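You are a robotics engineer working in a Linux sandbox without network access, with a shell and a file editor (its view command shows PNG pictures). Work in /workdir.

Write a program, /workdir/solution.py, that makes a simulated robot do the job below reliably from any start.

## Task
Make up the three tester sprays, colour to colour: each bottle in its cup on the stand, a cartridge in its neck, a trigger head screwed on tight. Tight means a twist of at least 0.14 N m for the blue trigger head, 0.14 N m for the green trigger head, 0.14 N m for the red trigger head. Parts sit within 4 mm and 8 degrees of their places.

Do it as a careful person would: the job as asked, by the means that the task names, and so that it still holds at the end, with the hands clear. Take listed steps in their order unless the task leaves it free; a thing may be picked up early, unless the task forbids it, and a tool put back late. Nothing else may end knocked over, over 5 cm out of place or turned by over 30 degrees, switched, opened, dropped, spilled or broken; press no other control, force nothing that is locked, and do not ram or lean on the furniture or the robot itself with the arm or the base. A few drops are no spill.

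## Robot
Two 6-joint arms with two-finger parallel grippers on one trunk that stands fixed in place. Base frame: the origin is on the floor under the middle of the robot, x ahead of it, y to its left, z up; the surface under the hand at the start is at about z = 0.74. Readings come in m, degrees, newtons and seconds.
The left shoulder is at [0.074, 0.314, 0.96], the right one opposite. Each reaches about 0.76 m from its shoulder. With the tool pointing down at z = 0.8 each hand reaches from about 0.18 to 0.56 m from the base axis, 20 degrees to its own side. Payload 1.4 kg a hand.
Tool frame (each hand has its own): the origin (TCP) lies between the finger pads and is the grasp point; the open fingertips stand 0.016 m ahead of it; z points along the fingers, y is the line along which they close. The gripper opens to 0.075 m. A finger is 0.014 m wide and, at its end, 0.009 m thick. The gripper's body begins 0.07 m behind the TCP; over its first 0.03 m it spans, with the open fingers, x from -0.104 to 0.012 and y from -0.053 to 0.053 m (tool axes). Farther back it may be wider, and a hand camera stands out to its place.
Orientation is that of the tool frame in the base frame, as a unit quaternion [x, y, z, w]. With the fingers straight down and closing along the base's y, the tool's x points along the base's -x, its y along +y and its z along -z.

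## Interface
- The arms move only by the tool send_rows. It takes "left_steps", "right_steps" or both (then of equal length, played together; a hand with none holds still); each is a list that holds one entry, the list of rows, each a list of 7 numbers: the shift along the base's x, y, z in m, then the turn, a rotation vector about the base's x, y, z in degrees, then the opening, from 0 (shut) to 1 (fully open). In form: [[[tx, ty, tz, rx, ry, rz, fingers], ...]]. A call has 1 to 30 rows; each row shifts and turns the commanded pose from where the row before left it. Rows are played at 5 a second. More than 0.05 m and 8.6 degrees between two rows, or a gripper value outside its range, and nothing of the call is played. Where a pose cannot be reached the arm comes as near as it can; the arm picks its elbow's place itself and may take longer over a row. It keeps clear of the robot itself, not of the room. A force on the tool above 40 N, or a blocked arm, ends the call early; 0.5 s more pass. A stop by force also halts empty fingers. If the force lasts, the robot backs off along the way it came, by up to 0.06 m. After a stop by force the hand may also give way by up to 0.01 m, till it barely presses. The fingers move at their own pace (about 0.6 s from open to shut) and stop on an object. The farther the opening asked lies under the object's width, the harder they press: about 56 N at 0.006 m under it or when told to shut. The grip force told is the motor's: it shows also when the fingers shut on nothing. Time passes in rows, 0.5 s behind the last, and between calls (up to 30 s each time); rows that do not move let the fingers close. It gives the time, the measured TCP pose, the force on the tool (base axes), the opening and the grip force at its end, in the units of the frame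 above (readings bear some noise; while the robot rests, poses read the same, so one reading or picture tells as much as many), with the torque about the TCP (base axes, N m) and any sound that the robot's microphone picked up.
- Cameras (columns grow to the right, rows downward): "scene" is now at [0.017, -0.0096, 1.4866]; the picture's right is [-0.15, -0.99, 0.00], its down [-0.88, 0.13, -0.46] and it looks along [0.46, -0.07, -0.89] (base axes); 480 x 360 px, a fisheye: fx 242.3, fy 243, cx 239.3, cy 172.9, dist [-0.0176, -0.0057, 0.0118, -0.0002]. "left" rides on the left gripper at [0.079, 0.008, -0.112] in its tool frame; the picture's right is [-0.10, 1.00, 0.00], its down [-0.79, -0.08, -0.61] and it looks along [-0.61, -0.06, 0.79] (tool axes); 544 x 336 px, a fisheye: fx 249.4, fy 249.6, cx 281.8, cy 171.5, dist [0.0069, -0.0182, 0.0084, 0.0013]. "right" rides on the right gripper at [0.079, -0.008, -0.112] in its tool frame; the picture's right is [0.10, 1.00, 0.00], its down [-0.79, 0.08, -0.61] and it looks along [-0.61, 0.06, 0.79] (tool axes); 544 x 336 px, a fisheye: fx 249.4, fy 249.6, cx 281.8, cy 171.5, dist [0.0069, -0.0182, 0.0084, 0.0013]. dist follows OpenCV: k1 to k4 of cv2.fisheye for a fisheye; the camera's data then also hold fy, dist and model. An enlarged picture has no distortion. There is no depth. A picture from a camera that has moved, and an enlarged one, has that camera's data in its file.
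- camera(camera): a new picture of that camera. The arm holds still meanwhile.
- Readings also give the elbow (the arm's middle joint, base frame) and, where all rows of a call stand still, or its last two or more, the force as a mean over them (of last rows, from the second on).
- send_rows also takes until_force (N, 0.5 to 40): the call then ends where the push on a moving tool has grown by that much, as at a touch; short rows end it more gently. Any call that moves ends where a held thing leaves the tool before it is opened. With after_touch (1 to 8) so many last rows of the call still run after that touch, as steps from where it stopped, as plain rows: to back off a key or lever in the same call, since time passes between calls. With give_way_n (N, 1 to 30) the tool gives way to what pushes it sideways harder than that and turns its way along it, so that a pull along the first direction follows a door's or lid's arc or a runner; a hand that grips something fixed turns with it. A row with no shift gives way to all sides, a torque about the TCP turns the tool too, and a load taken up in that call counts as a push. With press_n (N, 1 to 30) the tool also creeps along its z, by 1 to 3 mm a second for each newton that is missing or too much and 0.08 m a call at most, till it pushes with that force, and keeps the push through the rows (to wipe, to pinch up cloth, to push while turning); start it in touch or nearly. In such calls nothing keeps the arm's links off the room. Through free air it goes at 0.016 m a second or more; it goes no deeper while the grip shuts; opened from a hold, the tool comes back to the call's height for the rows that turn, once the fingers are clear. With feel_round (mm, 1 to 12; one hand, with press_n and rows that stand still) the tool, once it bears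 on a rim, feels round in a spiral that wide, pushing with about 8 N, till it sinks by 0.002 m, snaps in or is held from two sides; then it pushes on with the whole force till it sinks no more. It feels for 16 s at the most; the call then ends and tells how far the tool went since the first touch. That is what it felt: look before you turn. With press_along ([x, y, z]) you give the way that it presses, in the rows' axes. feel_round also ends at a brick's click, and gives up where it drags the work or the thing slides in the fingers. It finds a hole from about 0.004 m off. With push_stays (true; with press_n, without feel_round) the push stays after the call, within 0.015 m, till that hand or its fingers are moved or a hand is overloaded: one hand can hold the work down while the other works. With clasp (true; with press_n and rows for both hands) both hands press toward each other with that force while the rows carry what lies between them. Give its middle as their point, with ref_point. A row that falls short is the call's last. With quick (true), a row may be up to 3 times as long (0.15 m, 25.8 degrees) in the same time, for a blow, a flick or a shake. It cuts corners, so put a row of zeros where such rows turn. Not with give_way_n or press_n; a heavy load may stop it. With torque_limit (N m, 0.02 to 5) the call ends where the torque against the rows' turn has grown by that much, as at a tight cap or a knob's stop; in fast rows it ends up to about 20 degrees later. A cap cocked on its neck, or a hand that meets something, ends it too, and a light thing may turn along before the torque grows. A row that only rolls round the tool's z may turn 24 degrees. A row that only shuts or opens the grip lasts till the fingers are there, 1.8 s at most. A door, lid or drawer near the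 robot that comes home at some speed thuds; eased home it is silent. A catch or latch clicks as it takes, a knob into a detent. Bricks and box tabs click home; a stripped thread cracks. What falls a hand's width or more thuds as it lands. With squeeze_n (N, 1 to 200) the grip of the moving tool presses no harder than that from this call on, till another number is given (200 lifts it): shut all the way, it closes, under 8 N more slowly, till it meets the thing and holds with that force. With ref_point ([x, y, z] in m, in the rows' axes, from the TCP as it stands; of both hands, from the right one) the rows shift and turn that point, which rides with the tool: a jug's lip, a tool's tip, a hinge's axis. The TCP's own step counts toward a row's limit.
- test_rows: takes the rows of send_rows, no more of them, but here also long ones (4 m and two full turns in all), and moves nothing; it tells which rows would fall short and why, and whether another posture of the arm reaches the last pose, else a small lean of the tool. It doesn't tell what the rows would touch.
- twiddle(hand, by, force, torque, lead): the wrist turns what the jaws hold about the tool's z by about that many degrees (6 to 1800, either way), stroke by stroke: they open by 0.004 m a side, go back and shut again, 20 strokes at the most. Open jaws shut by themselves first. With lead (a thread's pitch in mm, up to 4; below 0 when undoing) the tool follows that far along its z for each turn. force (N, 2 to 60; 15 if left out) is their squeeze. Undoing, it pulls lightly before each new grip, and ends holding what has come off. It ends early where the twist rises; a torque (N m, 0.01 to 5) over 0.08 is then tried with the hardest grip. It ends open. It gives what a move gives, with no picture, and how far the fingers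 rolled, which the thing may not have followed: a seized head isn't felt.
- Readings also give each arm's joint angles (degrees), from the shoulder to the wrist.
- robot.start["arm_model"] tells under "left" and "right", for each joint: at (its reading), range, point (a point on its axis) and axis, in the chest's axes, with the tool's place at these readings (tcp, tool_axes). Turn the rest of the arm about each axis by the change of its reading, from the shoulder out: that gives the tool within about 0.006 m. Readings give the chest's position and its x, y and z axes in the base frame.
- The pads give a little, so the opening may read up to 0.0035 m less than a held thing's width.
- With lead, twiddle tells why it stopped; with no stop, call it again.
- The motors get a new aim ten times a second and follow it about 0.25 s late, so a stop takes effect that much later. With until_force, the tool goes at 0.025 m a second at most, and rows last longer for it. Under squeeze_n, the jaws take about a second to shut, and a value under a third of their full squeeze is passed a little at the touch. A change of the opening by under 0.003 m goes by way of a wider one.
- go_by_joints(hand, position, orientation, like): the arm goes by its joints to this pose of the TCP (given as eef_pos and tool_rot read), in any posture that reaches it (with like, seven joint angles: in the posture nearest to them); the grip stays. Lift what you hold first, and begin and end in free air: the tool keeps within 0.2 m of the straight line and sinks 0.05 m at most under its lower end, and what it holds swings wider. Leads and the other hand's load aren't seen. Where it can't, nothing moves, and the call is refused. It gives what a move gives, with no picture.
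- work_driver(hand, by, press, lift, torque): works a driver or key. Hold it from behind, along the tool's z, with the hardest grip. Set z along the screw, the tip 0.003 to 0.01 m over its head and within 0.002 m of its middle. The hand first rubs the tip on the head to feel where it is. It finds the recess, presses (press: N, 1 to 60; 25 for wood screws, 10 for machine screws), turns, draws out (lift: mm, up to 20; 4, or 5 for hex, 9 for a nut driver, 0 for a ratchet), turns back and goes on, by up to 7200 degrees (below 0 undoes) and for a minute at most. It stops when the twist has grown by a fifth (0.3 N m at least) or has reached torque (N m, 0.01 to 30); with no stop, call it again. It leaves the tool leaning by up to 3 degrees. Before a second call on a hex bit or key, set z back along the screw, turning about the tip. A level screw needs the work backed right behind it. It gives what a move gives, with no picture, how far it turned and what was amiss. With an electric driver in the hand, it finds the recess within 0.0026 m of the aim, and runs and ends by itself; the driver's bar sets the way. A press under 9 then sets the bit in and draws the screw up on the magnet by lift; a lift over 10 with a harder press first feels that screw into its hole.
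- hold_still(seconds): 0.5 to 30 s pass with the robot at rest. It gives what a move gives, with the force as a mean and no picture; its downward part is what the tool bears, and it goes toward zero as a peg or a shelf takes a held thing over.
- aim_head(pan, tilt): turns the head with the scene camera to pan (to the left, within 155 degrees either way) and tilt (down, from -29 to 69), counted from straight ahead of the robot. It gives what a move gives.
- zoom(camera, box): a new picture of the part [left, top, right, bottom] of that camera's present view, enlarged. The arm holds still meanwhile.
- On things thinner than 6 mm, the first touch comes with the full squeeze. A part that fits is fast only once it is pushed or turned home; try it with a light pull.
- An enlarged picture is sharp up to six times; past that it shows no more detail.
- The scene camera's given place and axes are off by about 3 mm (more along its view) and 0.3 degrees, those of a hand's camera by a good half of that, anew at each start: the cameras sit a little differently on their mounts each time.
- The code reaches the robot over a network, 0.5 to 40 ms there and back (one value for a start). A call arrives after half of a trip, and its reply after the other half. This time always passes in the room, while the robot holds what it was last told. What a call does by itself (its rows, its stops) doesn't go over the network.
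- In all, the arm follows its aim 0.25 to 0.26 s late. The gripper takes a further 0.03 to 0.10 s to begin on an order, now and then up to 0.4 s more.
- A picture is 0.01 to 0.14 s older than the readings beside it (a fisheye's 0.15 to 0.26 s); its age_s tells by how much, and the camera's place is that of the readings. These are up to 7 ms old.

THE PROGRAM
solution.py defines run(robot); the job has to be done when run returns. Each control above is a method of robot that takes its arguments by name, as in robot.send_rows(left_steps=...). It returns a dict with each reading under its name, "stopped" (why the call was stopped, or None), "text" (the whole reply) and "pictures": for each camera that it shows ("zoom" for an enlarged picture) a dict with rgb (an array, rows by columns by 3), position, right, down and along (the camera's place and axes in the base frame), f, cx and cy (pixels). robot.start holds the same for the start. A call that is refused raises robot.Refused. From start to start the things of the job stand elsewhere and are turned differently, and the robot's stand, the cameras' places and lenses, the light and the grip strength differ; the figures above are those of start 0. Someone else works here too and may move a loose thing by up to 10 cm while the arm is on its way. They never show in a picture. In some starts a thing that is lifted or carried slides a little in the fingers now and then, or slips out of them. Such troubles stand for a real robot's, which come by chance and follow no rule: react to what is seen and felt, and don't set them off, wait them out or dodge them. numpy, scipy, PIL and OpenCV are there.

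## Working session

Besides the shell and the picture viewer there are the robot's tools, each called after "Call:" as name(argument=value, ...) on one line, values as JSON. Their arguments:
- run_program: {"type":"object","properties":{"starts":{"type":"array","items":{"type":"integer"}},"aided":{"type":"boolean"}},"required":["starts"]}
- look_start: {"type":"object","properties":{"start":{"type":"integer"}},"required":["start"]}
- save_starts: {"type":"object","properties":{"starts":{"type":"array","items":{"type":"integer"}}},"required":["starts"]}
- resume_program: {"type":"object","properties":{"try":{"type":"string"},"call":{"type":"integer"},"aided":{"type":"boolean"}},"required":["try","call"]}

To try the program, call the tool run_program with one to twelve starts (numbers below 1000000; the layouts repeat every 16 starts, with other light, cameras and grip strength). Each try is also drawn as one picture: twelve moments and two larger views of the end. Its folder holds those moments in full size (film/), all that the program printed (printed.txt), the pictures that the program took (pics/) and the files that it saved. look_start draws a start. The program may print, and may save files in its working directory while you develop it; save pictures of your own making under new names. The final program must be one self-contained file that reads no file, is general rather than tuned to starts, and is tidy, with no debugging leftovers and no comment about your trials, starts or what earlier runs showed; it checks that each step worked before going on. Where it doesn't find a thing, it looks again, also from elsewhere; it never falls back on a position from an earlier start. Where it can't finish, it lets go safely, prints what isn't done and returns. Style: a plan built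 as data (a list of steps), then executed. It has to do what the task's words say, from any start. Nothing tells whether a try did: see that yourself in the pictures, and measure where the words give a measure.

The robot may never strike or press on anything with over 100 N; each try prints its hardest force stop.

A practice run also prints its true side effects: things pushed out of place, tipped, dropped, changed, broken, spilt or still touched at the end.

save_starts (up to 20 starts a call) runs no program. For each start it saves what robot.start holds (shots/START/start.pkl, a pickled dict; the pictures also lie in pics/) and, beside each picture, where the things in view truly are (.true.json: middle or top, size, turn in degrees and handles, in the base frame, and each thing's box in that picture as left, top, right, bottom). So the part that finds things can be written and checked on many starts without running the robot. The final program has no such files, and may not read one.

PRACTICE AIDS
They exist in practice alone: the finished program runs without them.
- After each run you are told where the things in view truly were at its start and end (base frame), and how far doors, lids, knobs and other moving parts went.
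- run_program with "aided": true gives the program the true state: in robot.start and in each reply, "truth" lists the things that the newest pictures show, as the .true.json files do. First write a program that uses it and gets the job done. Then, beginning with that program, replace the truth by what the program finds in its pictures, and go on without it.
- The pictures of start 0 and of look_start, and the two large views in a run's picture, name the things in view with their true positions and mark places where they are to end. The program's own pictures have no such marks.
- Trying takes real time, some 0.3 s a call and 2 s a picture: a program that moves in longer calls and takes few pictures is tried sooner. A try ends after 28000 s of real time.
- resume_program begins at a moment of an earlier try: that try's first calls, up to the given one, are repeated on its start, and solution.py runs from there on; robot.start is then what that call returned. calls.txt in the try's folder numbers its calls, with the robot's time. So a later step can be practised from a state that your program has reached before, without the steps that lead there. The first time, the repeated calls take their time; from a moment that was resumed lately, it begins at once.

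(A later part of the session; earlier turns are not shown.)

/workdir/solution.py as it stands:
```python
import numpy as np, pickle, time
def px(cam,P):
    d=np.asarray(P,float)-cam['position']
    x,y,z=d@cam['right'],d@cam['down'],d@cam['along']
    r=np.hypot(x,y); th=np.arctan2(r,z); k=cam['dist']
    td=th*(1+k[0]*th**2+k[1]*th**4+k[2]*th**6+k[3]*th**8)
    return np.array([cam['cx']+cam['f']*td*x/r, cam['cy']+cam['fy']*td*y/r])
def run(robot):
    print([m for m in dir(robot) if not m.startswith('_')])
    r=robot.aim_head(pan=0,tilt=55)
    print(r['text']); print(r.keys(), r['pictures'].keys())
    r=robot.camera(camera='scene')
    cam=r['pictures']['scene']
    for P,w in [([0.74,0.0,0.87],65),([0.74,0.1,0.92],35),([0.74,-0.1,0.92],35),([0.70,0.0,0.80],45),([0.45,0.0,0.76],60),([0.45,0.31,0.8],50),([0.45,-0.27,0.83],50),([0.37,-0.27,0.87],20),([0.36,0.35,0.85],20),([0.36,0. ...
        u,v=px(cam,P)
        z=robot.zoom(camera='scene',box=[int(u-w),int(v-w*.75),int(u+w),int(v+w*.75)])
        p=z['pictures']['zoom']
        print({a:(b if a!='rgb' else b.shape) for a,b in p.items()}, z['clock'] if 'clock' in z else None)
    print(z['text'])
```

Call:
run_program(starts=[4], aided=true)

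```text
start 4: the program ran to its end; ended at 2 s after 12 calls; force stops 0; side effects: none; picture: runs/003_start4/film.png
truly, at the start (base frame, m): tester stand middle [0.442, 0.005, 0.76], turned -72.0 degrees; blue tester bottle middle [0.453, 0.354, 0.816], turned -90.0 degrees; blue cartridge middle [0.543, 0.266, 0.774], turned -90.0 degrees; green tester bottle middle [0.543, 0.354, 0.816], turned -90.0 degrees; green cartridge middle [0.363, 0.266, 0.774], turned -90.0 degrees; red tester bottle middle [0.363, 0.354, 0.816], turned -90.0 degrees; red cartridge middle [0.453, 0.266, 0.774], turned -90.0 degrees; blue trigger head middle [0.546, -0.284, 0.836], turned -5.0 degrees; green trigger head middle [0.456, -0.276, 0.836], turned -5.0 degrees; red trigger head middle [0.366, -0.269, 0.836], turned -5.0 degrees; sprayer board middle [0.457, -0.265, 0.796], turned -95.0 degrees; blue dishcloth middle [0.381, -0.602, 0.753]; shelf divider middle [0.36, 0.547, 0.775], turned 0.0 degrees; yellow tray middle [0.58, -0.602, 0.752], turned -90.0 degrees; shelf divider middle [0.41, 0.547, 0.775], turned 0.0 degrees; shelf divider middle [0.46, 0.547, 0.775], turned 0.0 degrees
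truly, at the end (base frame, m): tester stand middle [0.442, 0.005, 0.76], turned -72.0 degrees; blue tester bottle middle [0.453, 0.354, 0.816], turned -90.0 degrees; blue cartridge middle [0.543, 0.266, 0.774], turned -90.0 degrees; green tester bottle middle [0.543, 0.354, 0.816], turned -90.0 degrees; green cartridge middle [0.363, 0.266, 0.774], turned -90.0 degrees; red tester bottle middle [0.363, 0.354, 0.816], turned -90.0 degrees; red cartridge middle [0.453, 0.266, 0.774], turned -90.0 degrees; blue trigger head middle [0.546, -0.284, 0.836], turned -5.0 degrees; green trigger head middle [0.456, -0.276, 0.836], turned -5.0 degrees; red trigger head middle [0.366, -0.269, 0.836], turned -5.0 degrees; sprayer board middle [0.457, -0.265, 0.796], turned -95.0 degrees; blue dishcloth middle [0.381, -0.602, 0.753]; shelf divider middle [0.36, 0.547, 0.775], turned 0.0 degrees; yellow tray middle [0.58, -0.602, 0.752], turned -90.0 degrees; shelf divider middle [0.41, 0.547, 0.775], turned 0.0 degrees; shelf divider middle [0.46, 0.547, 0.775], turned 0.0 degrees
 1.e-04, -1.e+00,  0.e+00]), 'down': array([-8.195e-01, -1.000e-04, -5.731e-01]), 'along': array([ 5.731e-01,  1.000e-04, -8.195e-01]), 'f': 1536.1, 'cx': 428.2, 'cy': 702.8, 'age_s': 0.191, 'rgb': (480, 480, 3)} None
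{'position': array([0.0261, 0.    , 1.4956]), 'right': array([ 1.e-04, -1.e+00,  0.e+00]), 'down': array([-8.195e-01, -1.000e-04, -5.731e-01]), 'along': array([ 5.731e-01,  1.000e-04, -8.195e-01]), 'f': 1538.8, 'cx': 62.3, 'cy': 703.1, 'age_s': 0.184, 'rgb': (480, 480, 3)} None
{'position': array([0.0261, 0.    , 1.4956]), 'right': array([ 1.e-04, -1.e+00,  0.e+00]), 'down': array([-8.195e-01, -1.000e-04, -5.731e-01]), 'along': array([ 5.731e-01,  1.000e-04, -8.195e-01]), 'f': 1236.2, 'cx': 241.5, 'cy': 449.0, 'age_s': 0.191, 'rgb': (480, 480, 3)} None
{'position': array([0.0261, 0.    , 1.4956]), 'right': array([ 1.e-04, -1.e+00,  0.e+00]), 'down': array([-8.195e-01, -1.000e-04, -5.731e-01]), 'along': array([ 5.731e-01,  1.000e-04, -8.195e-01]), 'f': 922.3, 'cx': 241.1, 'cy': 154.4, 'age_s': 0.184, 'rgb': (480, 480, 3)} None
{'position': array([0.0261, 0.    , 1.4956]), 'right': array([ 1.e-04, -1.e+00,  0.e+00]), 'down': array([-8.195e-01, -1.000e-04, -5.731e-01]), 'along': array([ 5.731e-01,  1.000e-04, -8.195e-01]), 'f': 960.3, 'cx': 633.2, 'cy': 176.9, 'age_s': 0.178, 'rgb': (480, 480, 3)} None
{'position': array([0.0261, 0.    , 1.4956]), 'right': array([ 1.e-04, -1.e+00,  0.e+00]), 'down': array([-8.195e-01, -1.000e-04, -5.731e-01]), 'along': array([ 5.731e-01,  1.000e-04, -8.195e-01]), 'f': 993.7, 'cx': -122.9, 'cy': 194.9, 'age_s': 0.195, 'rgb': (480, 480, 3)} None
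{'position': array([0.0261, 0.    , 1.4956]), 'right': array([ 1.e-04, -1.e+00,  0.e+00]), 'down': array([-8.195e-01, -1.000e-04, -5.731e-01]), 'along': array([ 5.731e-01,  1.000e-04, -8.195e-01]), 'f': 1790.6, 'cx': -441.9, 'cy': 48.8, 'age_s': 0.188, 'rgb': (480, 480, 3)} None
{'position': array([0.0261, 0.    , 1.4956]), 'right': array([ 1.e-04, -1.e+00,  0.e+00]), 'down': array([-8.195e-01, -1.000e-04, -5.731e-01]), 'along': array([ 5.731e-01,  1.000e-04, -8.195e-01]), 'f': 1790.6, 'cx': 1126.6, 'cy': 1.3, 'age_s': 0.195, 'rgb': (480, 480, 3)} None
{'position': array([0.0261, 0.    , 1.4956]), 'right': array([ 1.e-04, -1.e+00,  0.e+00]), 'down': array([-8.195e-01, -1.000e-04, -5.731e-01]), 'along': array([ 5.731e-01,  1.000e-04, -8.195e-01]), 'f': 1790.6, 'cx': 871.1, 'cy': -68.1, 'age_s': 0.178, 'rgb': (480, 480, 3)} None
7.39 times; it has an f, cx and cy of its own
```

```bash
cd /workdir; ls runs/003_start4 runs/003_start4/*/; head -c 3500 runs/003_start4/printed.txt; cat runs/003_start4/calls.txt; cat > mont.py <<'E'
import sys
from PIL import Image
def mont(files,out,cols=3,scale=1):
    ims=[Image.open(f).convert('RGB') for f in files]
    ims=[i.resize((int(i.width*scale),int(i.height*scale)),Image.LANCZOS) if scale!=1 else i for i in ims]
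    w=max(i.width for i in ims);h=max(i.height for i in ims)
    rows=(len(ims)+cols-1)//cols
    W=Image.new('RGB',(w*min(cols,len(ims)),h*rows))
    for k,i in enumerate(ims): W.paste(i,((k%cols)*w,(k//cols)*h))
    W.save(out)
if __name__=='__main__':
    mont(sys.argv[4:],sys.argv[1],int(sys.argv[2]),float(sys.argv[3]))
E
python3 mont.py /tmp/a.png 2 1.5 $(ls runs/003_start4/pics/*zoom*.png | head -4); python3 mont.py /tmp/b.png 3 1.3 $(ls runs/003_start4/pics/*zoom*.png | tail -6)
```

```text
runs/003_start4:
calls.txt
film
film.png
pics
printed.txt
solution.py

runs/003_start4/film/:
00_0s.png
01_0s.png
02_0s.png
03_1s.png
04_1s.png
05_1s.png
06_1s.png
07_1s.png
08_1s.png
09_2s.png
10_2s.png
11_2s.png

runs/003_start4/pics/:
000_left.json
000_left.png
000_right.json
000_right.png
000_scene.json
000_scene.png
002_scene.json
002_scene.png
003_zoom.json
003_zoom.png
004_zoom.json
004_zoom.png
005_zoom.json
005_zoom.png
006_zoom.json
006_zoom.png
007_zoom.json
007_zoom.png
008_zoom.json
008_zoom.png
009_zoom.json
009_zoom.png
010_zoom.json
010_zoom.png
011_zoom.json
011_zoom.png
012_zoom.json
012_zoom.png
['Refused', 'start']
clock: 1.2
left_eef_pos: [0.222, 0.4926, 1.0301]
left_tool_rot: [-0.008, 1.0, 0.008, 0.0]
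left_force: [-0.1, 0.1, -0.2]
left_ft_torque: [-0.03, 0.0, 0.0]
left_finger_gap: 0.0747
left_grasp_force: 0.0
left_joint angles: [-42.8, 2.7, 0.0, 90.5, 86.3, 90.7, -41.9]
left_elbow: [0.0844, 0.3206, 1.2272]
right_eef_pos: [0.3789, -0.4102, 0.8833]
right_tool_rot: [-0.01, 1.0, -0.007, 0.003]
right_force: [0.5, 0.4, 0.1]
right_ft_torque: [0.01, -0.03, -0.01]
right_finger_gap: 0.075
right_grasp_force: 0.1
right_joint angles: [-16.5, 25.8, 0.0, 94.9, 58.6, 90.6, -17.6]
right_elbow: [0.1903, -0.336, 1.1992]
chest position: [0.0001, 0.0002, 0.9599]
chest axes: [[1.0, 0.0, 0.0], [0.0, 1.0, 0.0], [0.0, 0.0, 1.0]]
head pan, tilt: [0.0, 55.0]
dict_keys(['stopped', 'text', 'clock', 'left_eef_pos', 'left_tool_rot', 'left_force', 'left_ft_torque', 'left_finger_gap', 'left_grasp_force', 'left_joint angles', 'left_elbow', 'right_eef_pos', 'right_tool_rot', 'right_force', 'right_ft_torque', 'right_finger_gap', 'right_grasp_force', 'right_joint angles', 'right_elbow', 'chest position', 'chest axes', 'head pan, tilt', 'truth', 'pictures']) dict_keys([])
{'position': array([0.0261, 0.    , 1.4956]), 'right': array([ 1.e-04, -1.e+00,  0.e+00]), 'down': array([-8.195e-01, -1.000e-04, -5.730e-01]), 'along': array([ 5.730e-01,  1.000e-04, -8.195e-01]), 'f': 808.0, 'cx': 240.9, 'cy': 454.8, 'age_s': 0.174, 'rgb': (480, 480, 3)} None
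{'position': array([0.0261, 0.    , 1.4956]), 'right': array([ 1.e-04, -1.e+00,  0.e+00]), 'down': array([-8.195e-01, -1.000e-04, -5.731e-01]), 'along': array([ 5.731e-01,  1.000e-04, -8.195e-01]), 'f': 1536.1, 'cx': 428.2, 'cy': 702.8, 'age_s': 0.191, 'rgb': (480, 480, 3)} None
{'position': array([0.0261, 0.    , 1.4956]), 'right': array([ 1.e-04, -1.e+00,  0.e+00]), 'down': array([-8.195e-01, -1.000e-04, -5.731e-01]), 'along': array([ 5.731e-01,  1.000e-04, -8.195e-01]), 'f': 1538.8, 'cx': 62.3, 'cy': 703.1, 'age_s': 0.184, 'rgb': (480, 480, 3)} None
{'position': array([0.0261, 0.    , 1.4956]), 'right': array([ 1.e-04, -1.e+00,  0.e+00]), 'down': array([-8.195e-01, -1.000e-04, -5.731e-01]), 'along': array([ 5.731e-01,  1.000e-04, -8.195e-01]), 'f': 1236.2, 'cx': 241.5, 'cy': 449.0, 'age_s': 0.191, 'rgb': (480, 480, 3)} None
{'position': array([0.0261, 0.    , 1.4956]), 'right': array([ 1.e-04, -1.e+00,  0.e+00]), 'down': array([-8.195e-01, -1.000e-04, -5.731e-01]), 'along': array([ 5.731e-01,  1.000e-04, -8.195e-01]), 'f': 922.3, 'cx': 241.1, 'cy': 154.4, 'age_s': 0.184, 'rgb': (480, 480, 3)} None
{'position': array([0.0261, 0.    , 1.4956]), 'right': array([ 1.e-04, -1.e+00,  0.e+00]), 'down': array([-8.195e-01, -1.000e-04, -5.731e-01]), 'along': array([ 5.731e-01,  1.000e-04, -8.195e-01]), 'f': 960.3, 'cx': 633.2, 'cy': 176.9, 'age_s': 0.178, 'rgb': (480, 480, 3)} None
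{'position': array([0.0261, 0.    , 1.4956]), 'right': array([ 1.e-04, -1.e+00,  0.e+00]), 'down': array([-8.195e-01, -1.000e-04, -5.731e-01]), 'along': array([ 5.731e-01,  1.000e-04, -8.195e-01]), 'f': 993.7, 'cx': -122.9, 'cy': 194.9, 'age_s': 0.195, 'rgb': (480, 480, 3)} None
{'position': array([0.0261, 0.    , 1.4956]), 'right': array([ 1.e-04, -1.e+00,  0.e+00]), 'down': array([-8.195e-01, -1.000e-04, -5.731e-01]), 'along': array([ 5.731e-01,  1.000e-04, -8.195e-01]), 'f': 1790.6, 'cx': -441.9, 'cy': 48.8, 'age_s': 0.188, 'rgb': (480, 480, 3)} None
{'position': array([0.0261, 0.    , 1.4956]), 'right': array([ 1.e-04, -1.e+00,  0.e+00]), 'down': 1 1.2 s aim_head
2 1.2 s camera
3 1.2 s zoom
4 1.3 s zoom
5 1.4 s zoom
6 1.4 s zoom
7 1.5 s zoom
8 1.5 s zoom
9 1.6 s zoom
10 1.6 s zoom
11 1.7 s zoom
12 1.7 s zoom
```

View /tmp/a.png

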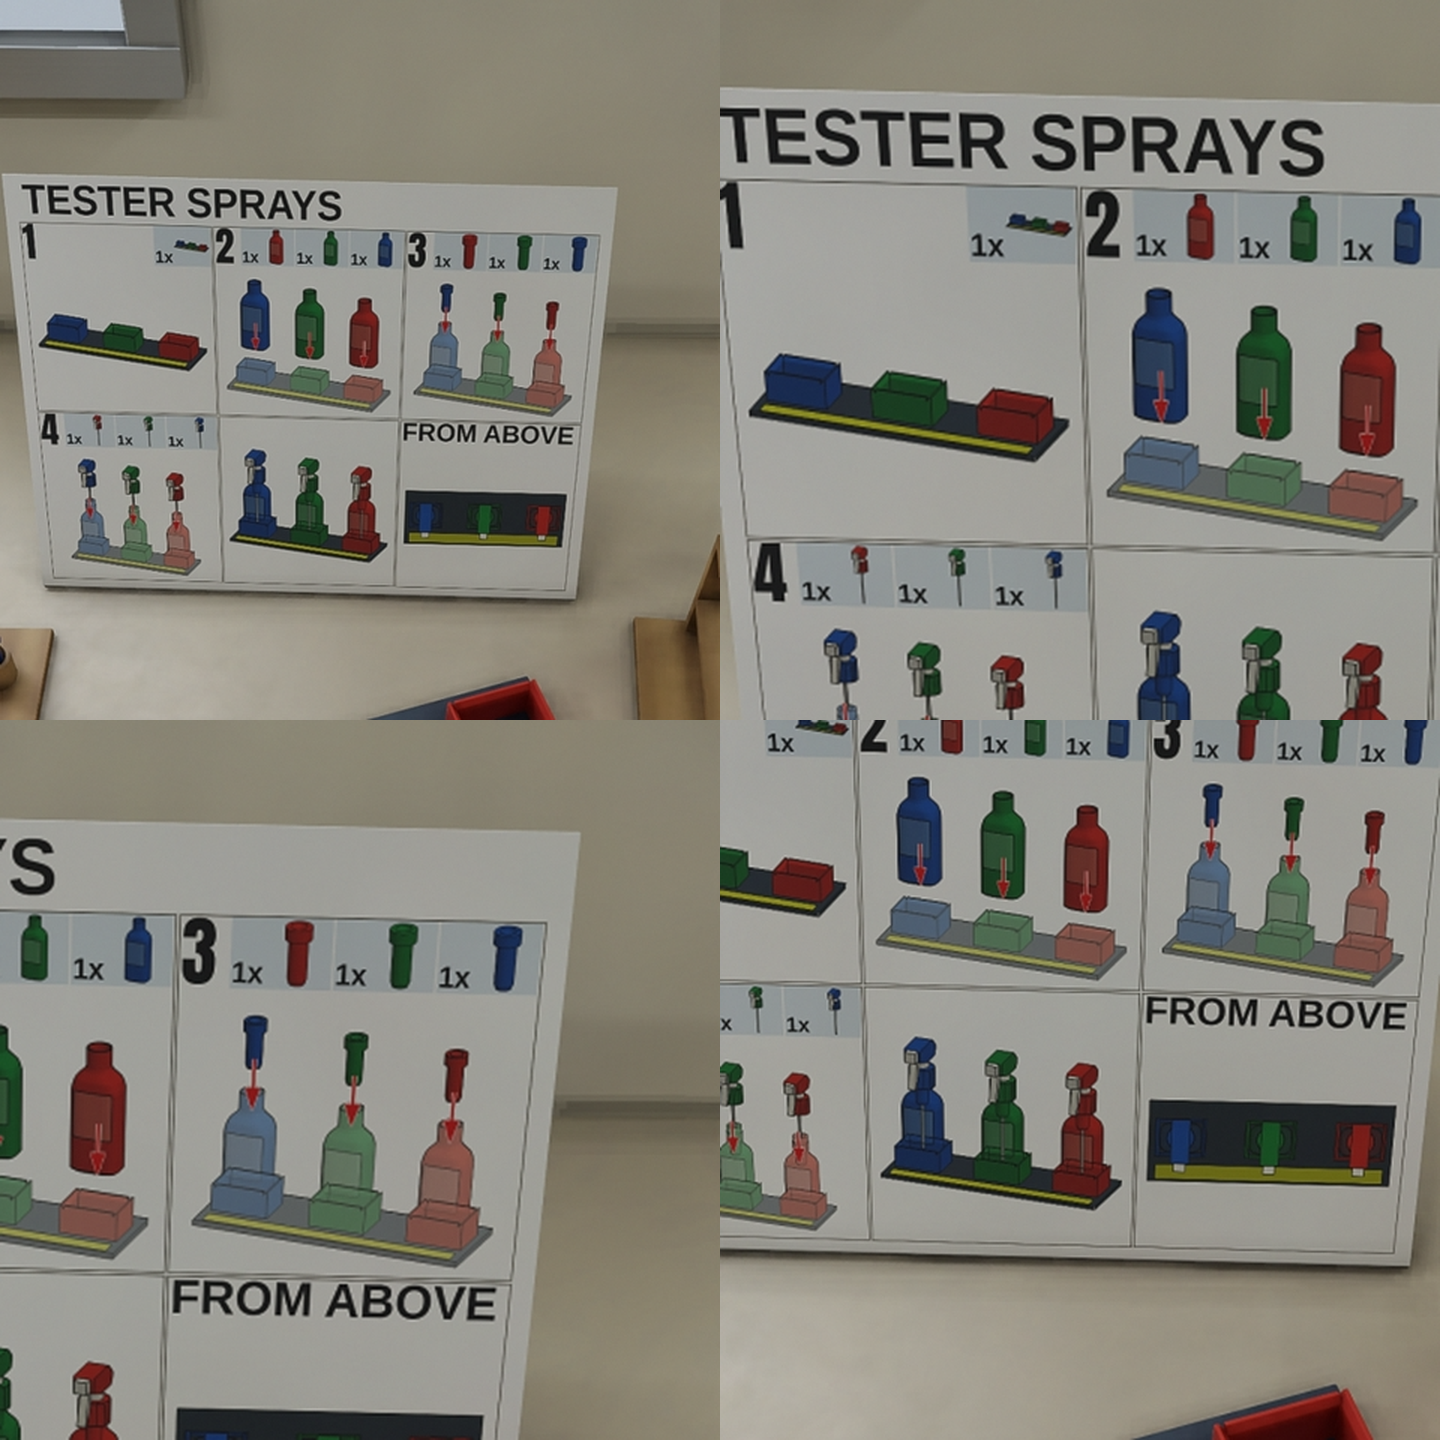

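View /tmp/b.png

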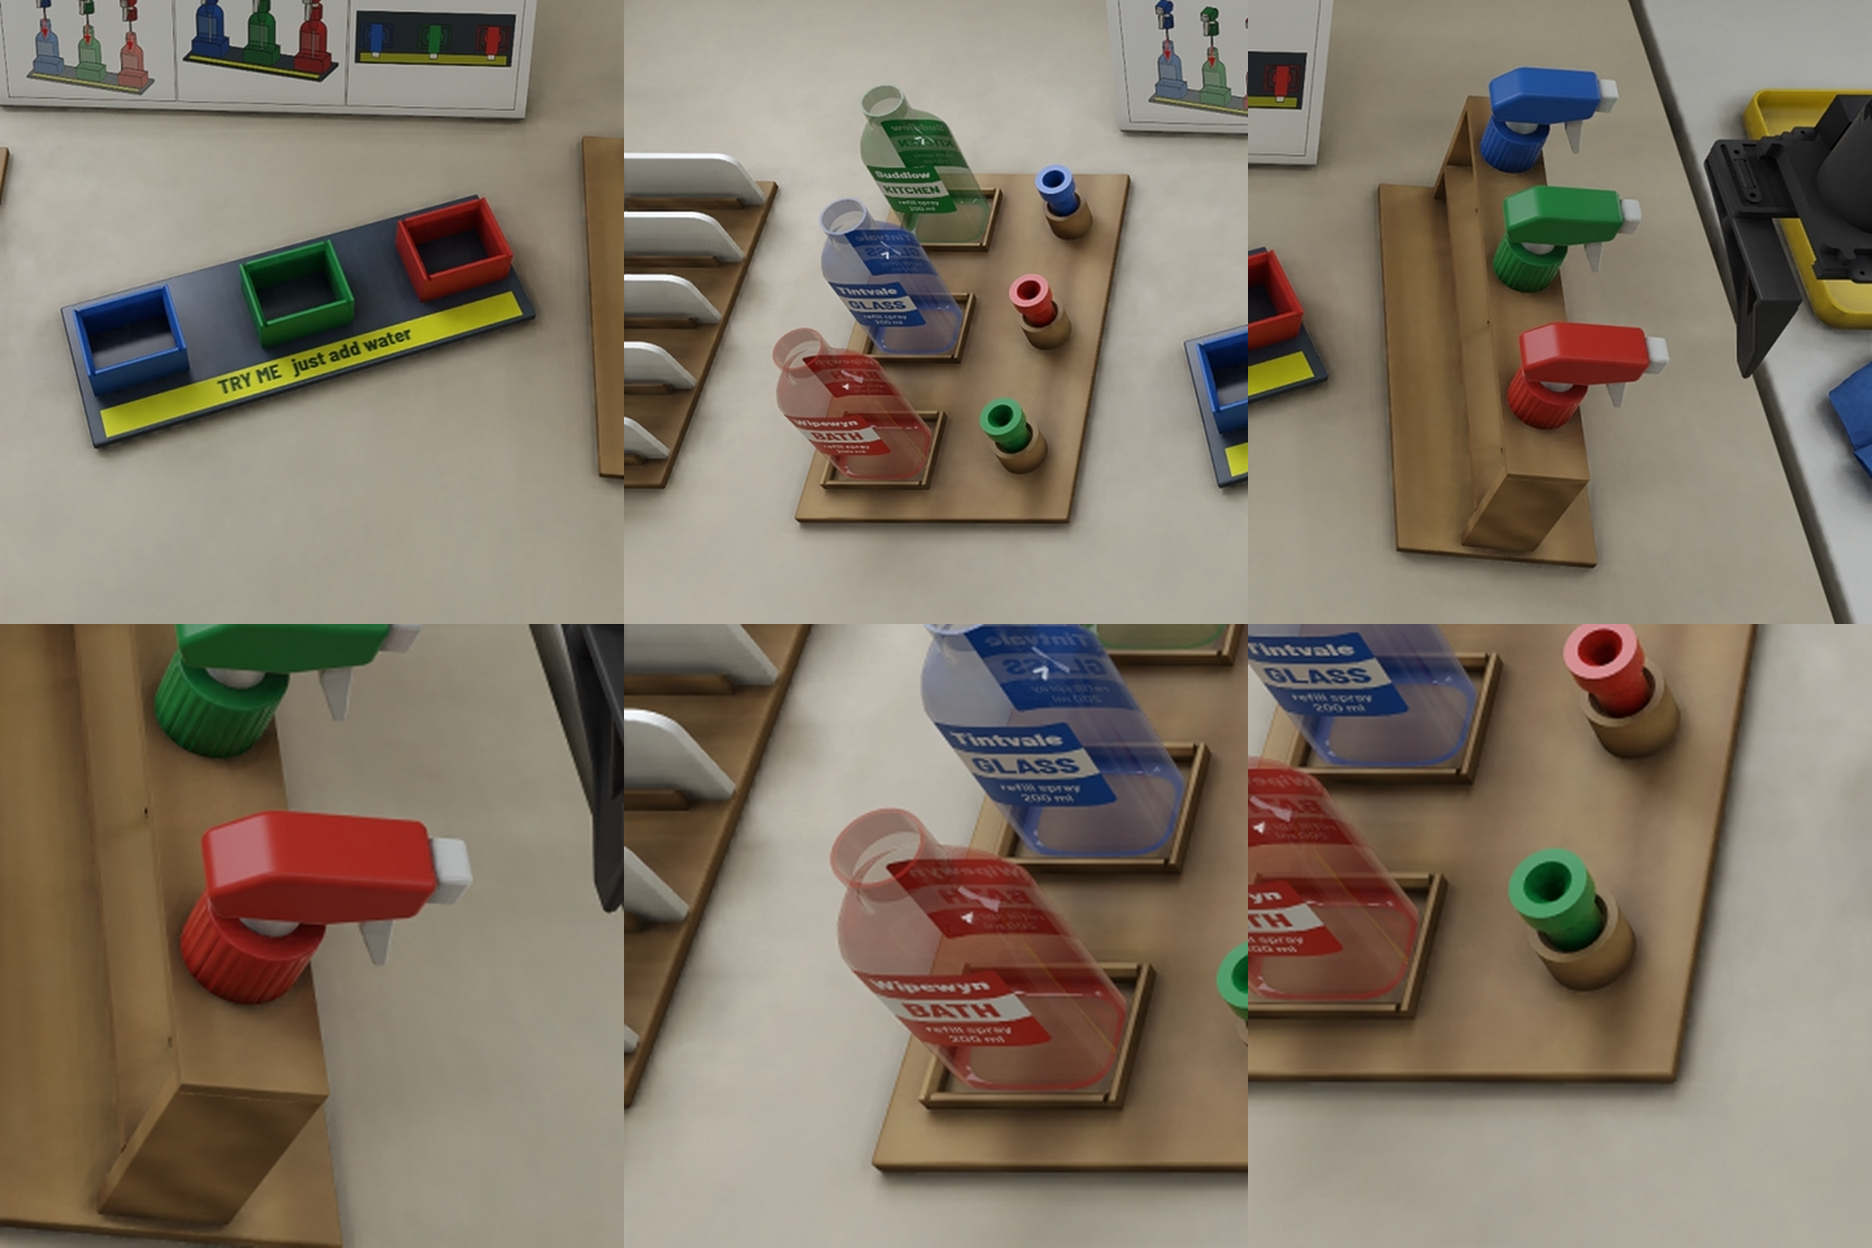

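View /workdir/runs/003_start4/film.png

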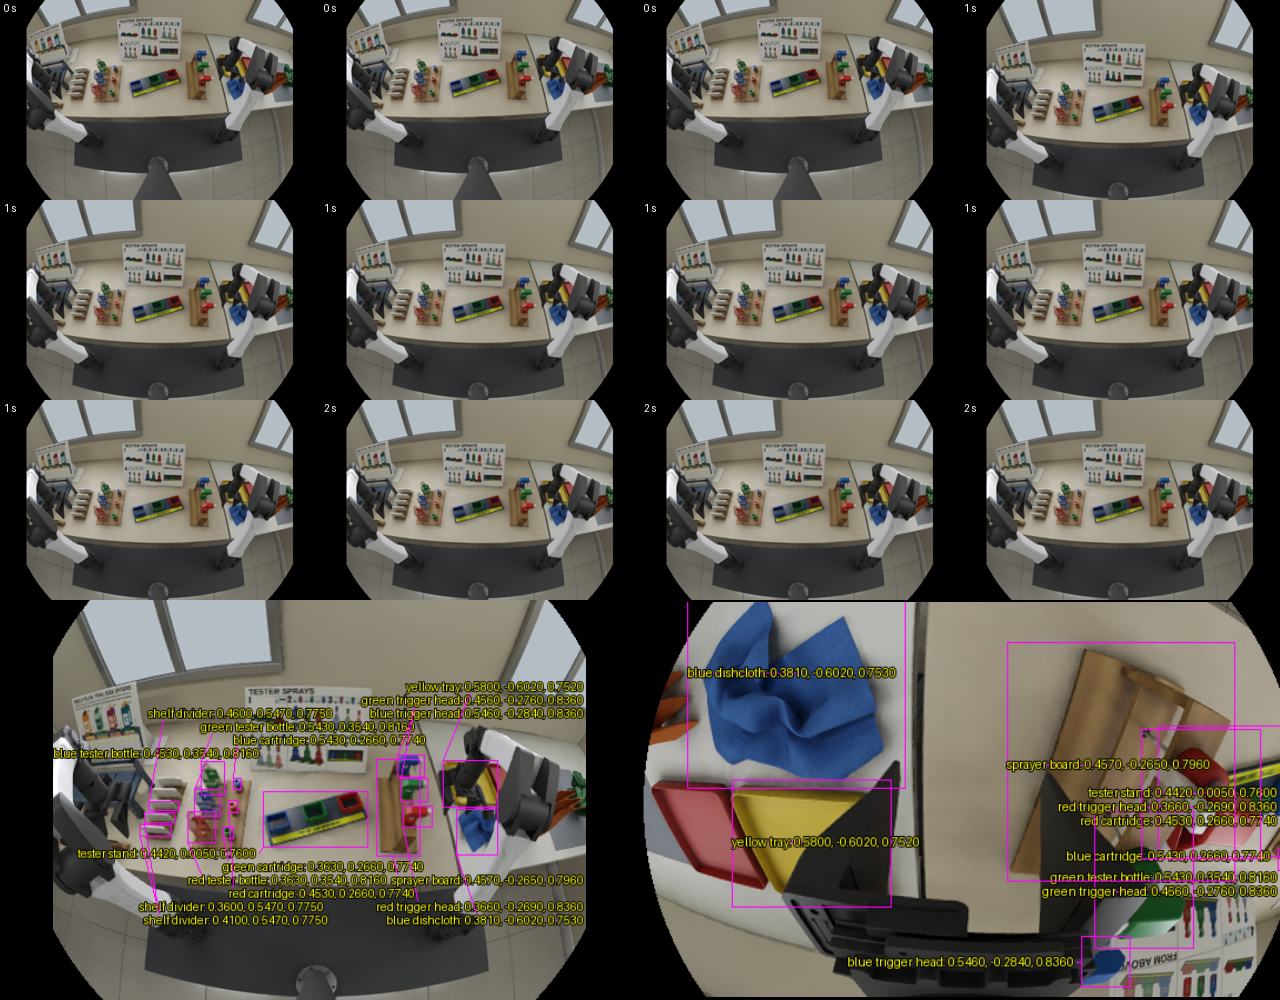

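```bash
cd /workdir; cat > kin0.py <<'E'
import numpy as np, pickle
from scipy.spatial.transform import Rotation as Rot
np.set_printoptions(precision=4,suppress=True,linewidth=160)
for s in [0,1,5]:
  d=pickle.load(open(f'shots/{s}/start.pkl','rb'))
  for side in ['left','right']:
    m=d['arm_model'][side]
    idx=[0,1,3,4,5,6]
    P=np.array(m['point'])[idx];A=np.array(m['axis'])[idx];at=np.array(m['at'])[idx]
    tcp=np.array(m['tcp']);R=np.array(m['tool_axes']).T
    q=np.array([0,0,90,90,90,0.])
    for j in range(6):
        r=Rot.from_rotvec(A[j]*np.radians(q[j]-at[j])).as_matrix()
        P[j+1:]=(P[j+1:]-P[j])@r.T+P[j];A[j+1:]=A[j+1:]@r.T;tcp=r@(tcp-P[j])+P[j];R=r@R
    print(s,side);print(np.c_[P,A]);print(tcp);print(R)
E
python3 kin0.py
```

```text
0 left
[[ 0.06    0.3    -0.0409  0.      0.     -1.    ]
 [ 0.08    0.3     0.      0.      1.      0.    ]
 [ 0.08    0.2999  0.264   0.      1.      0.    ]
 [ 0.325   0.3     0.324   0.      1.      0.    ]
 [ 0.3645  0.3     0.25    1.      0.      0.0001]
 [ 0.325   0.3     0.2147 -0.0001 -0.0001  1.    ]]
[0.2811 0.3    0.0837]
[[-1.     -0.0001  0.0001]
 [-0.0001  1.      0.0001]
 [-0.0001  0.0001 -1.    ]]
0 right
[[ 0.06   -0.3    -0.0409  0.      0.      1.    ]
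 [ 0.08   -0.3    -0.      0.      1.      0.    ]
 [ 0.08   -0.3     0.264   0.      1.     -0.    ]
 [ 0.325  -0.3     0.324   0.      1.     -0.    ]
 [ 0.3646 -0.3     0.25   -1.     -0.     -0.0001]
 [ 0.325  -0.3     0.2147  0.0001 -0.     -1.    ]]
[ 0.281  -0.3     0.0837]
[[-1.     -0.0001  0.0001]
 [-0.0001  1.     -0.    ]
 [-0.0001 -0.0001 -1.    ]]
1 left
[[ 0.06    0.3    -0.0409  0.      0.     -1.    ]
 [ 0.08    0.3    -0.     -0.      1.      0.    ]
 [ 0.08    0.3     0.264  -0.      1.      0.    ]
 [ 0.325   0.3     0.324  -0.      1.      0.    ]
 [ 0.3645  0.3     0.25    1.     -0.0001 -0.0001]
 [ 0.325   0.3     0.2147  0.0001  0.0001  1.    ]]
[0.281  0.2999 0.0837]
[[-1.     -0.     -0.0001]
 [-0.0001  1.     -0.0001]
 [ 0.0001 -0.0001 -1.    ]]
1 right
[[ 0.06   -0.3    -0.0409  0.      0.      1.    ]
 [ 0.08   -0.3     0.     -0.      1.      0.    ]
 [ 0.08   -0.3     0.264  -0.      1.     -0.    ]
 [ 0.325  -0.2999  0.324  -0.      1.     -0.    ]
 [ 0.3645 -0.3     0.25   -1.     -0.      0.0001]
 [ 0.3251 -0.3     0.2146 -0.0001 -0.     -1.    ]]
[ 0.281  -0.3     0.0837]
[[-1.     -0.0001 -0.0001]
 [-0.      1.     -0.    ]
 [ 0.0001 -0.     -1.    ]]
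5 left
[[ 0.06    0.3    -0.0409  0.      0.     -1.    ]
 [ 0.08    0.3     0.     -0.      1.      0.    ]
 [ 0.08    0.3     0.264  -0.      1.      0.    ]
 [ 0.325   0.3     0.324  -0.      1.      0.    ]
 [ 0.3645  0.3     0.25    1.      0.      0.    ]
 [ 0.325   0.3     0.2148 -0.     -0.0001  1.    ]]
[0.281  0.3    0.0838]
[[-1.      0.      0.    ]
 [ 0.      1.      0.0001]
 [-0.0001  0.0001 -1.    ]]
5 right
[[ 0.06   -0.3    -0.0409  0.      0.      1.    ]
 [ 0.08   -0.3     0.      0.      1.      0.    ]
 [ 0.08   -0.3     0.264   0.      1.     -0.    ]
 [ 0.3249 -0.2999  0.324   0.      1.     -0.    ]
 [ 0.3644 -0.3     0.2499 -1.     -0.0001 -0.    ]
 [ 0.325  -0.3     0.2147  0.      0.0001 -1.    ]]
[ 0.2809 -0.3     0.0837]
[[-1.     -0.0001  0.    ]
 [-0.0001  1.      0.0001]
 [-0.      0.0001 -1.    ]]
```

```bash
mkdir -p /workdir/dev; cd /workdir/dev; cat > lib0.py <<'E'
import numpy as np, pickle, time, os, sys
from scipy.spatial.transform import Rotation as Rot
np.set_printoptions(precision=4,suppress=True,linewidth=200)
def px(cam,P):
    d=np.asarray(P,float)-cam['position']
    x,y,z=d@cam['right'],d@cam['down'],d@cam['along']
    if 'dist' not in cam: return np.stack([cam['cx']+cam['f']*x/z, cam['cy']+cam['f']*y/z],-1)
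    r=np.hypot(x,y); th=np.arctan2(r,z); k=cam['dist']
    td=th*(1+k[0]*th**2+k[1]*th**4+k[2]*th**6+k[3]*th**8)
    return np.stack([cam['cx']+cam['f']*td*x/r, cam['cy']+cam['fy']*td*y/r],-1)
def tool(az,tilt):
    return (Rot.from_euler('z',az,degrees=True)*Rot.from_euler('y',180-tilt,degrees=True)).as_matrix()
class Arm:
    def __init__(s,robot,side):
        s.robot=robot;s.side=side;s.r=robot.start
        s.p,s.R=s.read();s.g=1.0
    def read(s):
        return np.array(s.r[s.side+'_eef_pos']),Rot.from_quat(s.r[s.side+'_tool_rot']).as_matrix()
    def go(s,p,R=None,g=None,step=0.03,ang=6,still=0,**kw):
        R=s.R if R is None else R
        if g is not None: s.g=g
        p=np.array(p,float)
        d=p-s.p;w=Rot.from_matrix(R@s.R.T).as_rotvec(degrees=True)
        n=max(1,int(np.ceil(max(np.linalg.norm(d)/step,np.linalg.norm(w)/ang))))
        rows=[[*map(float,d/n),*map(float,w/n),s.g]]*n+[[0,0,0,0,0,0,s.g]]*still
        for i in range(0,len(rows),30):
            s.r=s.robot.send_rows(**{s.side+'_steps':[rows[i:i+30]]},**kw)
        s.p,s.R=p,R
        pr,Rr=s.read()
        print(s.side,'t',s.r['clock'],'cmd',p,'err mm',((pr-p)*1000).round(1),'deg',Rot.from_matrix(Rr@R.T).as_rotvec(degrees=True).round(2),'q',s.r[s.side+'_joint angles'],'F',s.r[s.side+'_force'],'T',s.r[s.side+'_ft_torque'],'gap',s.r[s.side+'_finger_gap'],s.r['stopped'],list(s.r['pictures']))
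        return s.r
LOG=[]
def shot(robot,cam,tag,box=None):
    r=robot.camera(camera=cam) if box is None else robot.zoom(camera=cam,box=[int(b) for b in box])
    p=r['pictures'][cam if box is None else 'zoom']
    LOG.append((tag,cam,box,p,{k:v for k,v in r.items() if k!='pictures'}))
    return p
def save():
    pickle.dump(LOG,open('log.pkl','wb'))
E
cat > e1.py <<'E'
def run(robot):
    print(os.getcwd(), os.listdir('.'), os.path.exists('/workdir/dev'))
    L=Arm(robot,'left');Rr=Arm(robot,'right')
    robot.aim_head(pan=0,tilt=58)
    t=time.time()
    r=L.go([0.33,0.33,1.0],tool(0,35)); print(r['text']); print(time.time()-t)
    L.go(L.p,still=3)
    L.go(L.p,still=3)
    shot(robot,'left','l1')
    for ax in range(3):
        for sg in (1,-1):
            for k in range(8):
                d=np.zeros(3);d[ax]=sg*0.0015
                L.go(L.p+d)
    t=time.time();shot(robot,'left','l2');print(time.time()-t)
    t=time.time();shot(robot,'left','l2z',[200,40,400,240]);print(time.time()-t)
    L.go([0.36,0.20,0.98],tool(-20,35));shot(robot,'left','l3')
    L.go([0.42,0.10,0.95],tool(-30,35));shot(robot,'left','l4');shot(robot,'scene','s4')
    L.go([0.42,0.10,0.86],tool(-30,35));shot(robot,'left','l5')
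    L.go([0.40,0.16,0.87],tool(40,45));shot(robot,'left','l6')
    L.go([0.36,0.20,1.0],tool(0,35))
    Rr.go([0.33,-0.42,1.02],tool(0,30));shot(robot,'right','r1')
    Rr.go([0.27,-0.27,0.98],tool(0,45));shot(robot,'right','r2');shot(robot,'right','r2z',[180,0,380,200])
    Rr.go([0.29,-0.27,0.90],tool(0,50));shot(robot,'right','r3');shot(robot,'right','r3z',[180,40,380,240])
    Rr.go([0.29,-0.27,1.0],tool(0,45))
    Rr.go([0.40,-0.42,1.0],tool(50,45));shot(robot,'right','r4')
    Rr.go([0.40,-0.42,0.90],tool(50,50));shot(robot,'right','r5');shot(robot,'right','r5z',[250,20,500,270])
    save()
E
cat lib0.py e1.py > ../solution.py
```

```text
(no output)
```

Call:
run_program(starts=[4], aided=true)

```text
start 4: the program ran to its end; ended at 61 s after 79 calls; force stops 0; side effects: none; picture: runs/004_start4/film.png
truly, at the start (base frame, m): tester stand middle [0.442, 0.005, 0.76], turned -72.0 degrees; blue tester bottle middle [0.453, 0.354, 0.816], turned -90.0 degrees; blue cartridge middle [0.543, 0.266, 0.774], turned -90.0 degrees; green tester bottle middle [0.543, 0.354, 0.816], turned -90.0 degrees; green cartridge middle [0.363, 0.266, 0.774], turned -90.0 degrees; red tester bottle middle [0.363, 0.354, 0.816], turned -90.0 degrees; red cartridge middle [0.453, 0.266, 0.774], turned -90.0 degrees; blue trigger head middle [0.546, -0.284, 0.836], turned -5.0 degrees; green trigger head middle [0.456, -0.276, 0.836], turned -5.0 degrees; red trigger head middle [0.366, -0.269, 0.836], turned -5.0 degrees; sprayer board middle [0.457, -0.265, 0.796], turned -95.0 degrees; blue dishcloth middle [0.381, -0.602, 0.753]; shelf divider middle [0.36, 0.547, 0.775], turned 0.0 degrees; yellow tray middle [0.58, -0.602, 0.752],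 turned -90.0 degrees; shelf divider middle [0.41, 0.547, 0.775], turned 0.0 degrees; shelf divider middle [0.46, 0.547, 0.775], turned 0.0 degrees
truly, at the end (base frame, m): tester stand middle [0.442, 0.005, 0.76], turned -72.0 degrees; blue tester bottle middle [0.453, 0.354, 0.816], turned -90.0 degrees; blue cartridge middle [0.543, 0.266, 0.774], turned -90.0 degrees; green tester bottle middle [0.543, 0.354, 0.816], turned -90.0 degrees; green cartridge middle [0.363, 0.266, 0.774], turned -90.0 degrees; red tester bottle middle [0.363, 0.354, 0.816], turned -90.0 degrees; red cartridge middle [0.453, 0.266, 0.774], turned -90.0 degrees; blue trigger head middle [0.546, -0.284, 0.836], turned -5.0 degrees; green trigger head middle [0.456, -0.276, 0.836], turned -5.0 degrees; red trigger head middle [0.366, -0.269, 0.836], turned -5.0 degrees; sprayer board middle [0.457, -0.265, 0.796], turned -95.0 degrees; bottle board middle [0.453, 0.316, 0.756], turned -90.0 degrees; blue dishcloth middle [0.381, -0.602, 0.753]; yellow tray middle [0.58, -0.602, 0.752], turned -90.0 degrees; shelf divider middle [0.36, 0.547, 0.775], turned 0.0 degrees; shelf divider middle [0.41, 0.547, 0.775], turned 0.0 degrees
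1.2 cmd [0.33   0.33   1.0015] err mm [ 0.7 -0.8 -0.2] deg [-0.45  0.7  -0.86] q [-8.4, -21.6, 0.0, 121.0, 46.7, 84.4, -7.4] F [3.2, 1.8, 2.3] T [-0.07, 0.09, -0.04] gap 0.0747 None []
left t 41.9 cmd [0.33 0.33 1.  ] err mm [ 0.5 -0.6  0.7] deg [-0.45  0.81 -0.86] q [-8.4, -21.6, 0.0, 121.1, 46.7, 84.4, -7.4] F [3.8, 2.2, 2.5] T [-0.04, 0.07, -0.09] gap 0.0747 None []
1.9322566986083984
2.493013620376587
left t 43.5 cmd [0.36 0.2  0.98] err mm [-11.5   0.9  -7.1] deg [-0.06  2.27 -1.18] q [18.0, -13.1, 0.0, 121.1, 39.2, 87.6, -2.2] F [-4.3, 1.3, -2.7] T [0.01, 0.13, -0.09] gap 0.0747 None []
left t 45.1 cmd [0.42 0.1  0.95] err mm [-9.3  7.4 -2.7] deg [ 0.28  1.55 -0.45] q [28.2, 8.0, 0.0, 107.1, 31.4, 88.4, -1.5] F [-5.2, 3.3, -1.1] T [0.01, 0.12, -0.01] gap 0.0747 None []
left t 46.4 cmd [0.42 0.1  0.86] err mm [-4.2  3.   7.9] deg [ 0.22  1.34 -0.43] q [28.5, 15.2, 0.0, 117.7, 13.3, 88.5, -1.3] F [1.2, 0.5, 1.2] T [0.02, 0.11, -0.02] gap 0.0747 None []
left t 49.4 cmd [0.4  0.16 0.87] err mm [-0.6 -2.7  0. ] deg [-1.33  0.02 -1.87] q [35.4, 15.9, 0.0, 117.1, 30.8, 131.7, 67.8] F [-2.9, 5.2, -1.2] T [-0.13, 0.0, -0.06] gap 0.0747 None []
left t 51.4 cmd [0.36 0.2  1.  ] err mm [ 5.4  1.2 -7.7] deg [ 0.62 -0.89  2.6 ] q [22.9, -10.5, 0.0, 115.3, 42.1, 105.1, 20.9] F [-0.7, -1.1, -2.8] T [-0.01, -0.16, 0.07] gap 0.0747 None []
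right t 52.9 cmd [ 0.33 -0.42  1.02] err mm [ 2.3 -3.4  6.2] deg [-1.25  0.45 -1.52] q [-27.4, -9.9, 0.0, 105.0, 57.6, 78.6, -23.4] F [3.1, -0.9, 3.3] T [-0.03, 0.04, -0.11] gap 0.075 None []
right t 54.7 cmd [ 0.27 -0.27  0.98] err mm [-5.2  4.7  4.4] deg [-0.02  1.67  3.34] q [13.6, -46.5, 0.0, 139.2, 44.4, 97.0, 7.6] F [1.1, -0.3, 3.2] T [0.01, 0.1, 0.13] gap 0.075 None []
right t 55.6 cmd [ 0.29 -0.27  0.9 ] err mm [-22.3   1.5  76.9] deg [-0.17  5.8   1.18] q [13.7, -47.0, 0.0, 141.6, 41.9, 98.8, 8.9] F [2.6, -0.3, 3.2] T [-0.01, 0.11, 0.1] gap 0.075 None []
right t 57.0 cmd [ 0.29 -0.27  1.  ] err mm [-12.1   2.5  77.1] deg [-0.26  2.29  0.64] q [13.1, -35.9, 0.0, 113.7, 60.3, 98.6, 9.1] F [-0.9, 0.9, -3.7] T [0.0, -0.07, 0.02] gap 0.075 None []
right t 59.4 cmd [ 0.4  -0.42  1.  ] err mm [-21.2   1.7  70.3] deg [-4.81  3.14 -2.98] q [-32.2, 10.0, 0.0, 75.3, 85.3, 51.7, -76.3] F [-2.9, 4.8, -5.3] T [-0.06, 0.03, -0.08] gap 0.075 None []
right t 60.8 cmd [ 0.4  -0.42  0.9 ] err mm [-26.6   6.3  66.3] deg [-2.84  6.45 -1.62] q [-34.3, 9.8, 0.0, 100.7, 65.6, 46.5, -79.8] F [3.6, -2.6, 1.5] T [0.04, 0.17, -0.03] gap 0.075 None []
```

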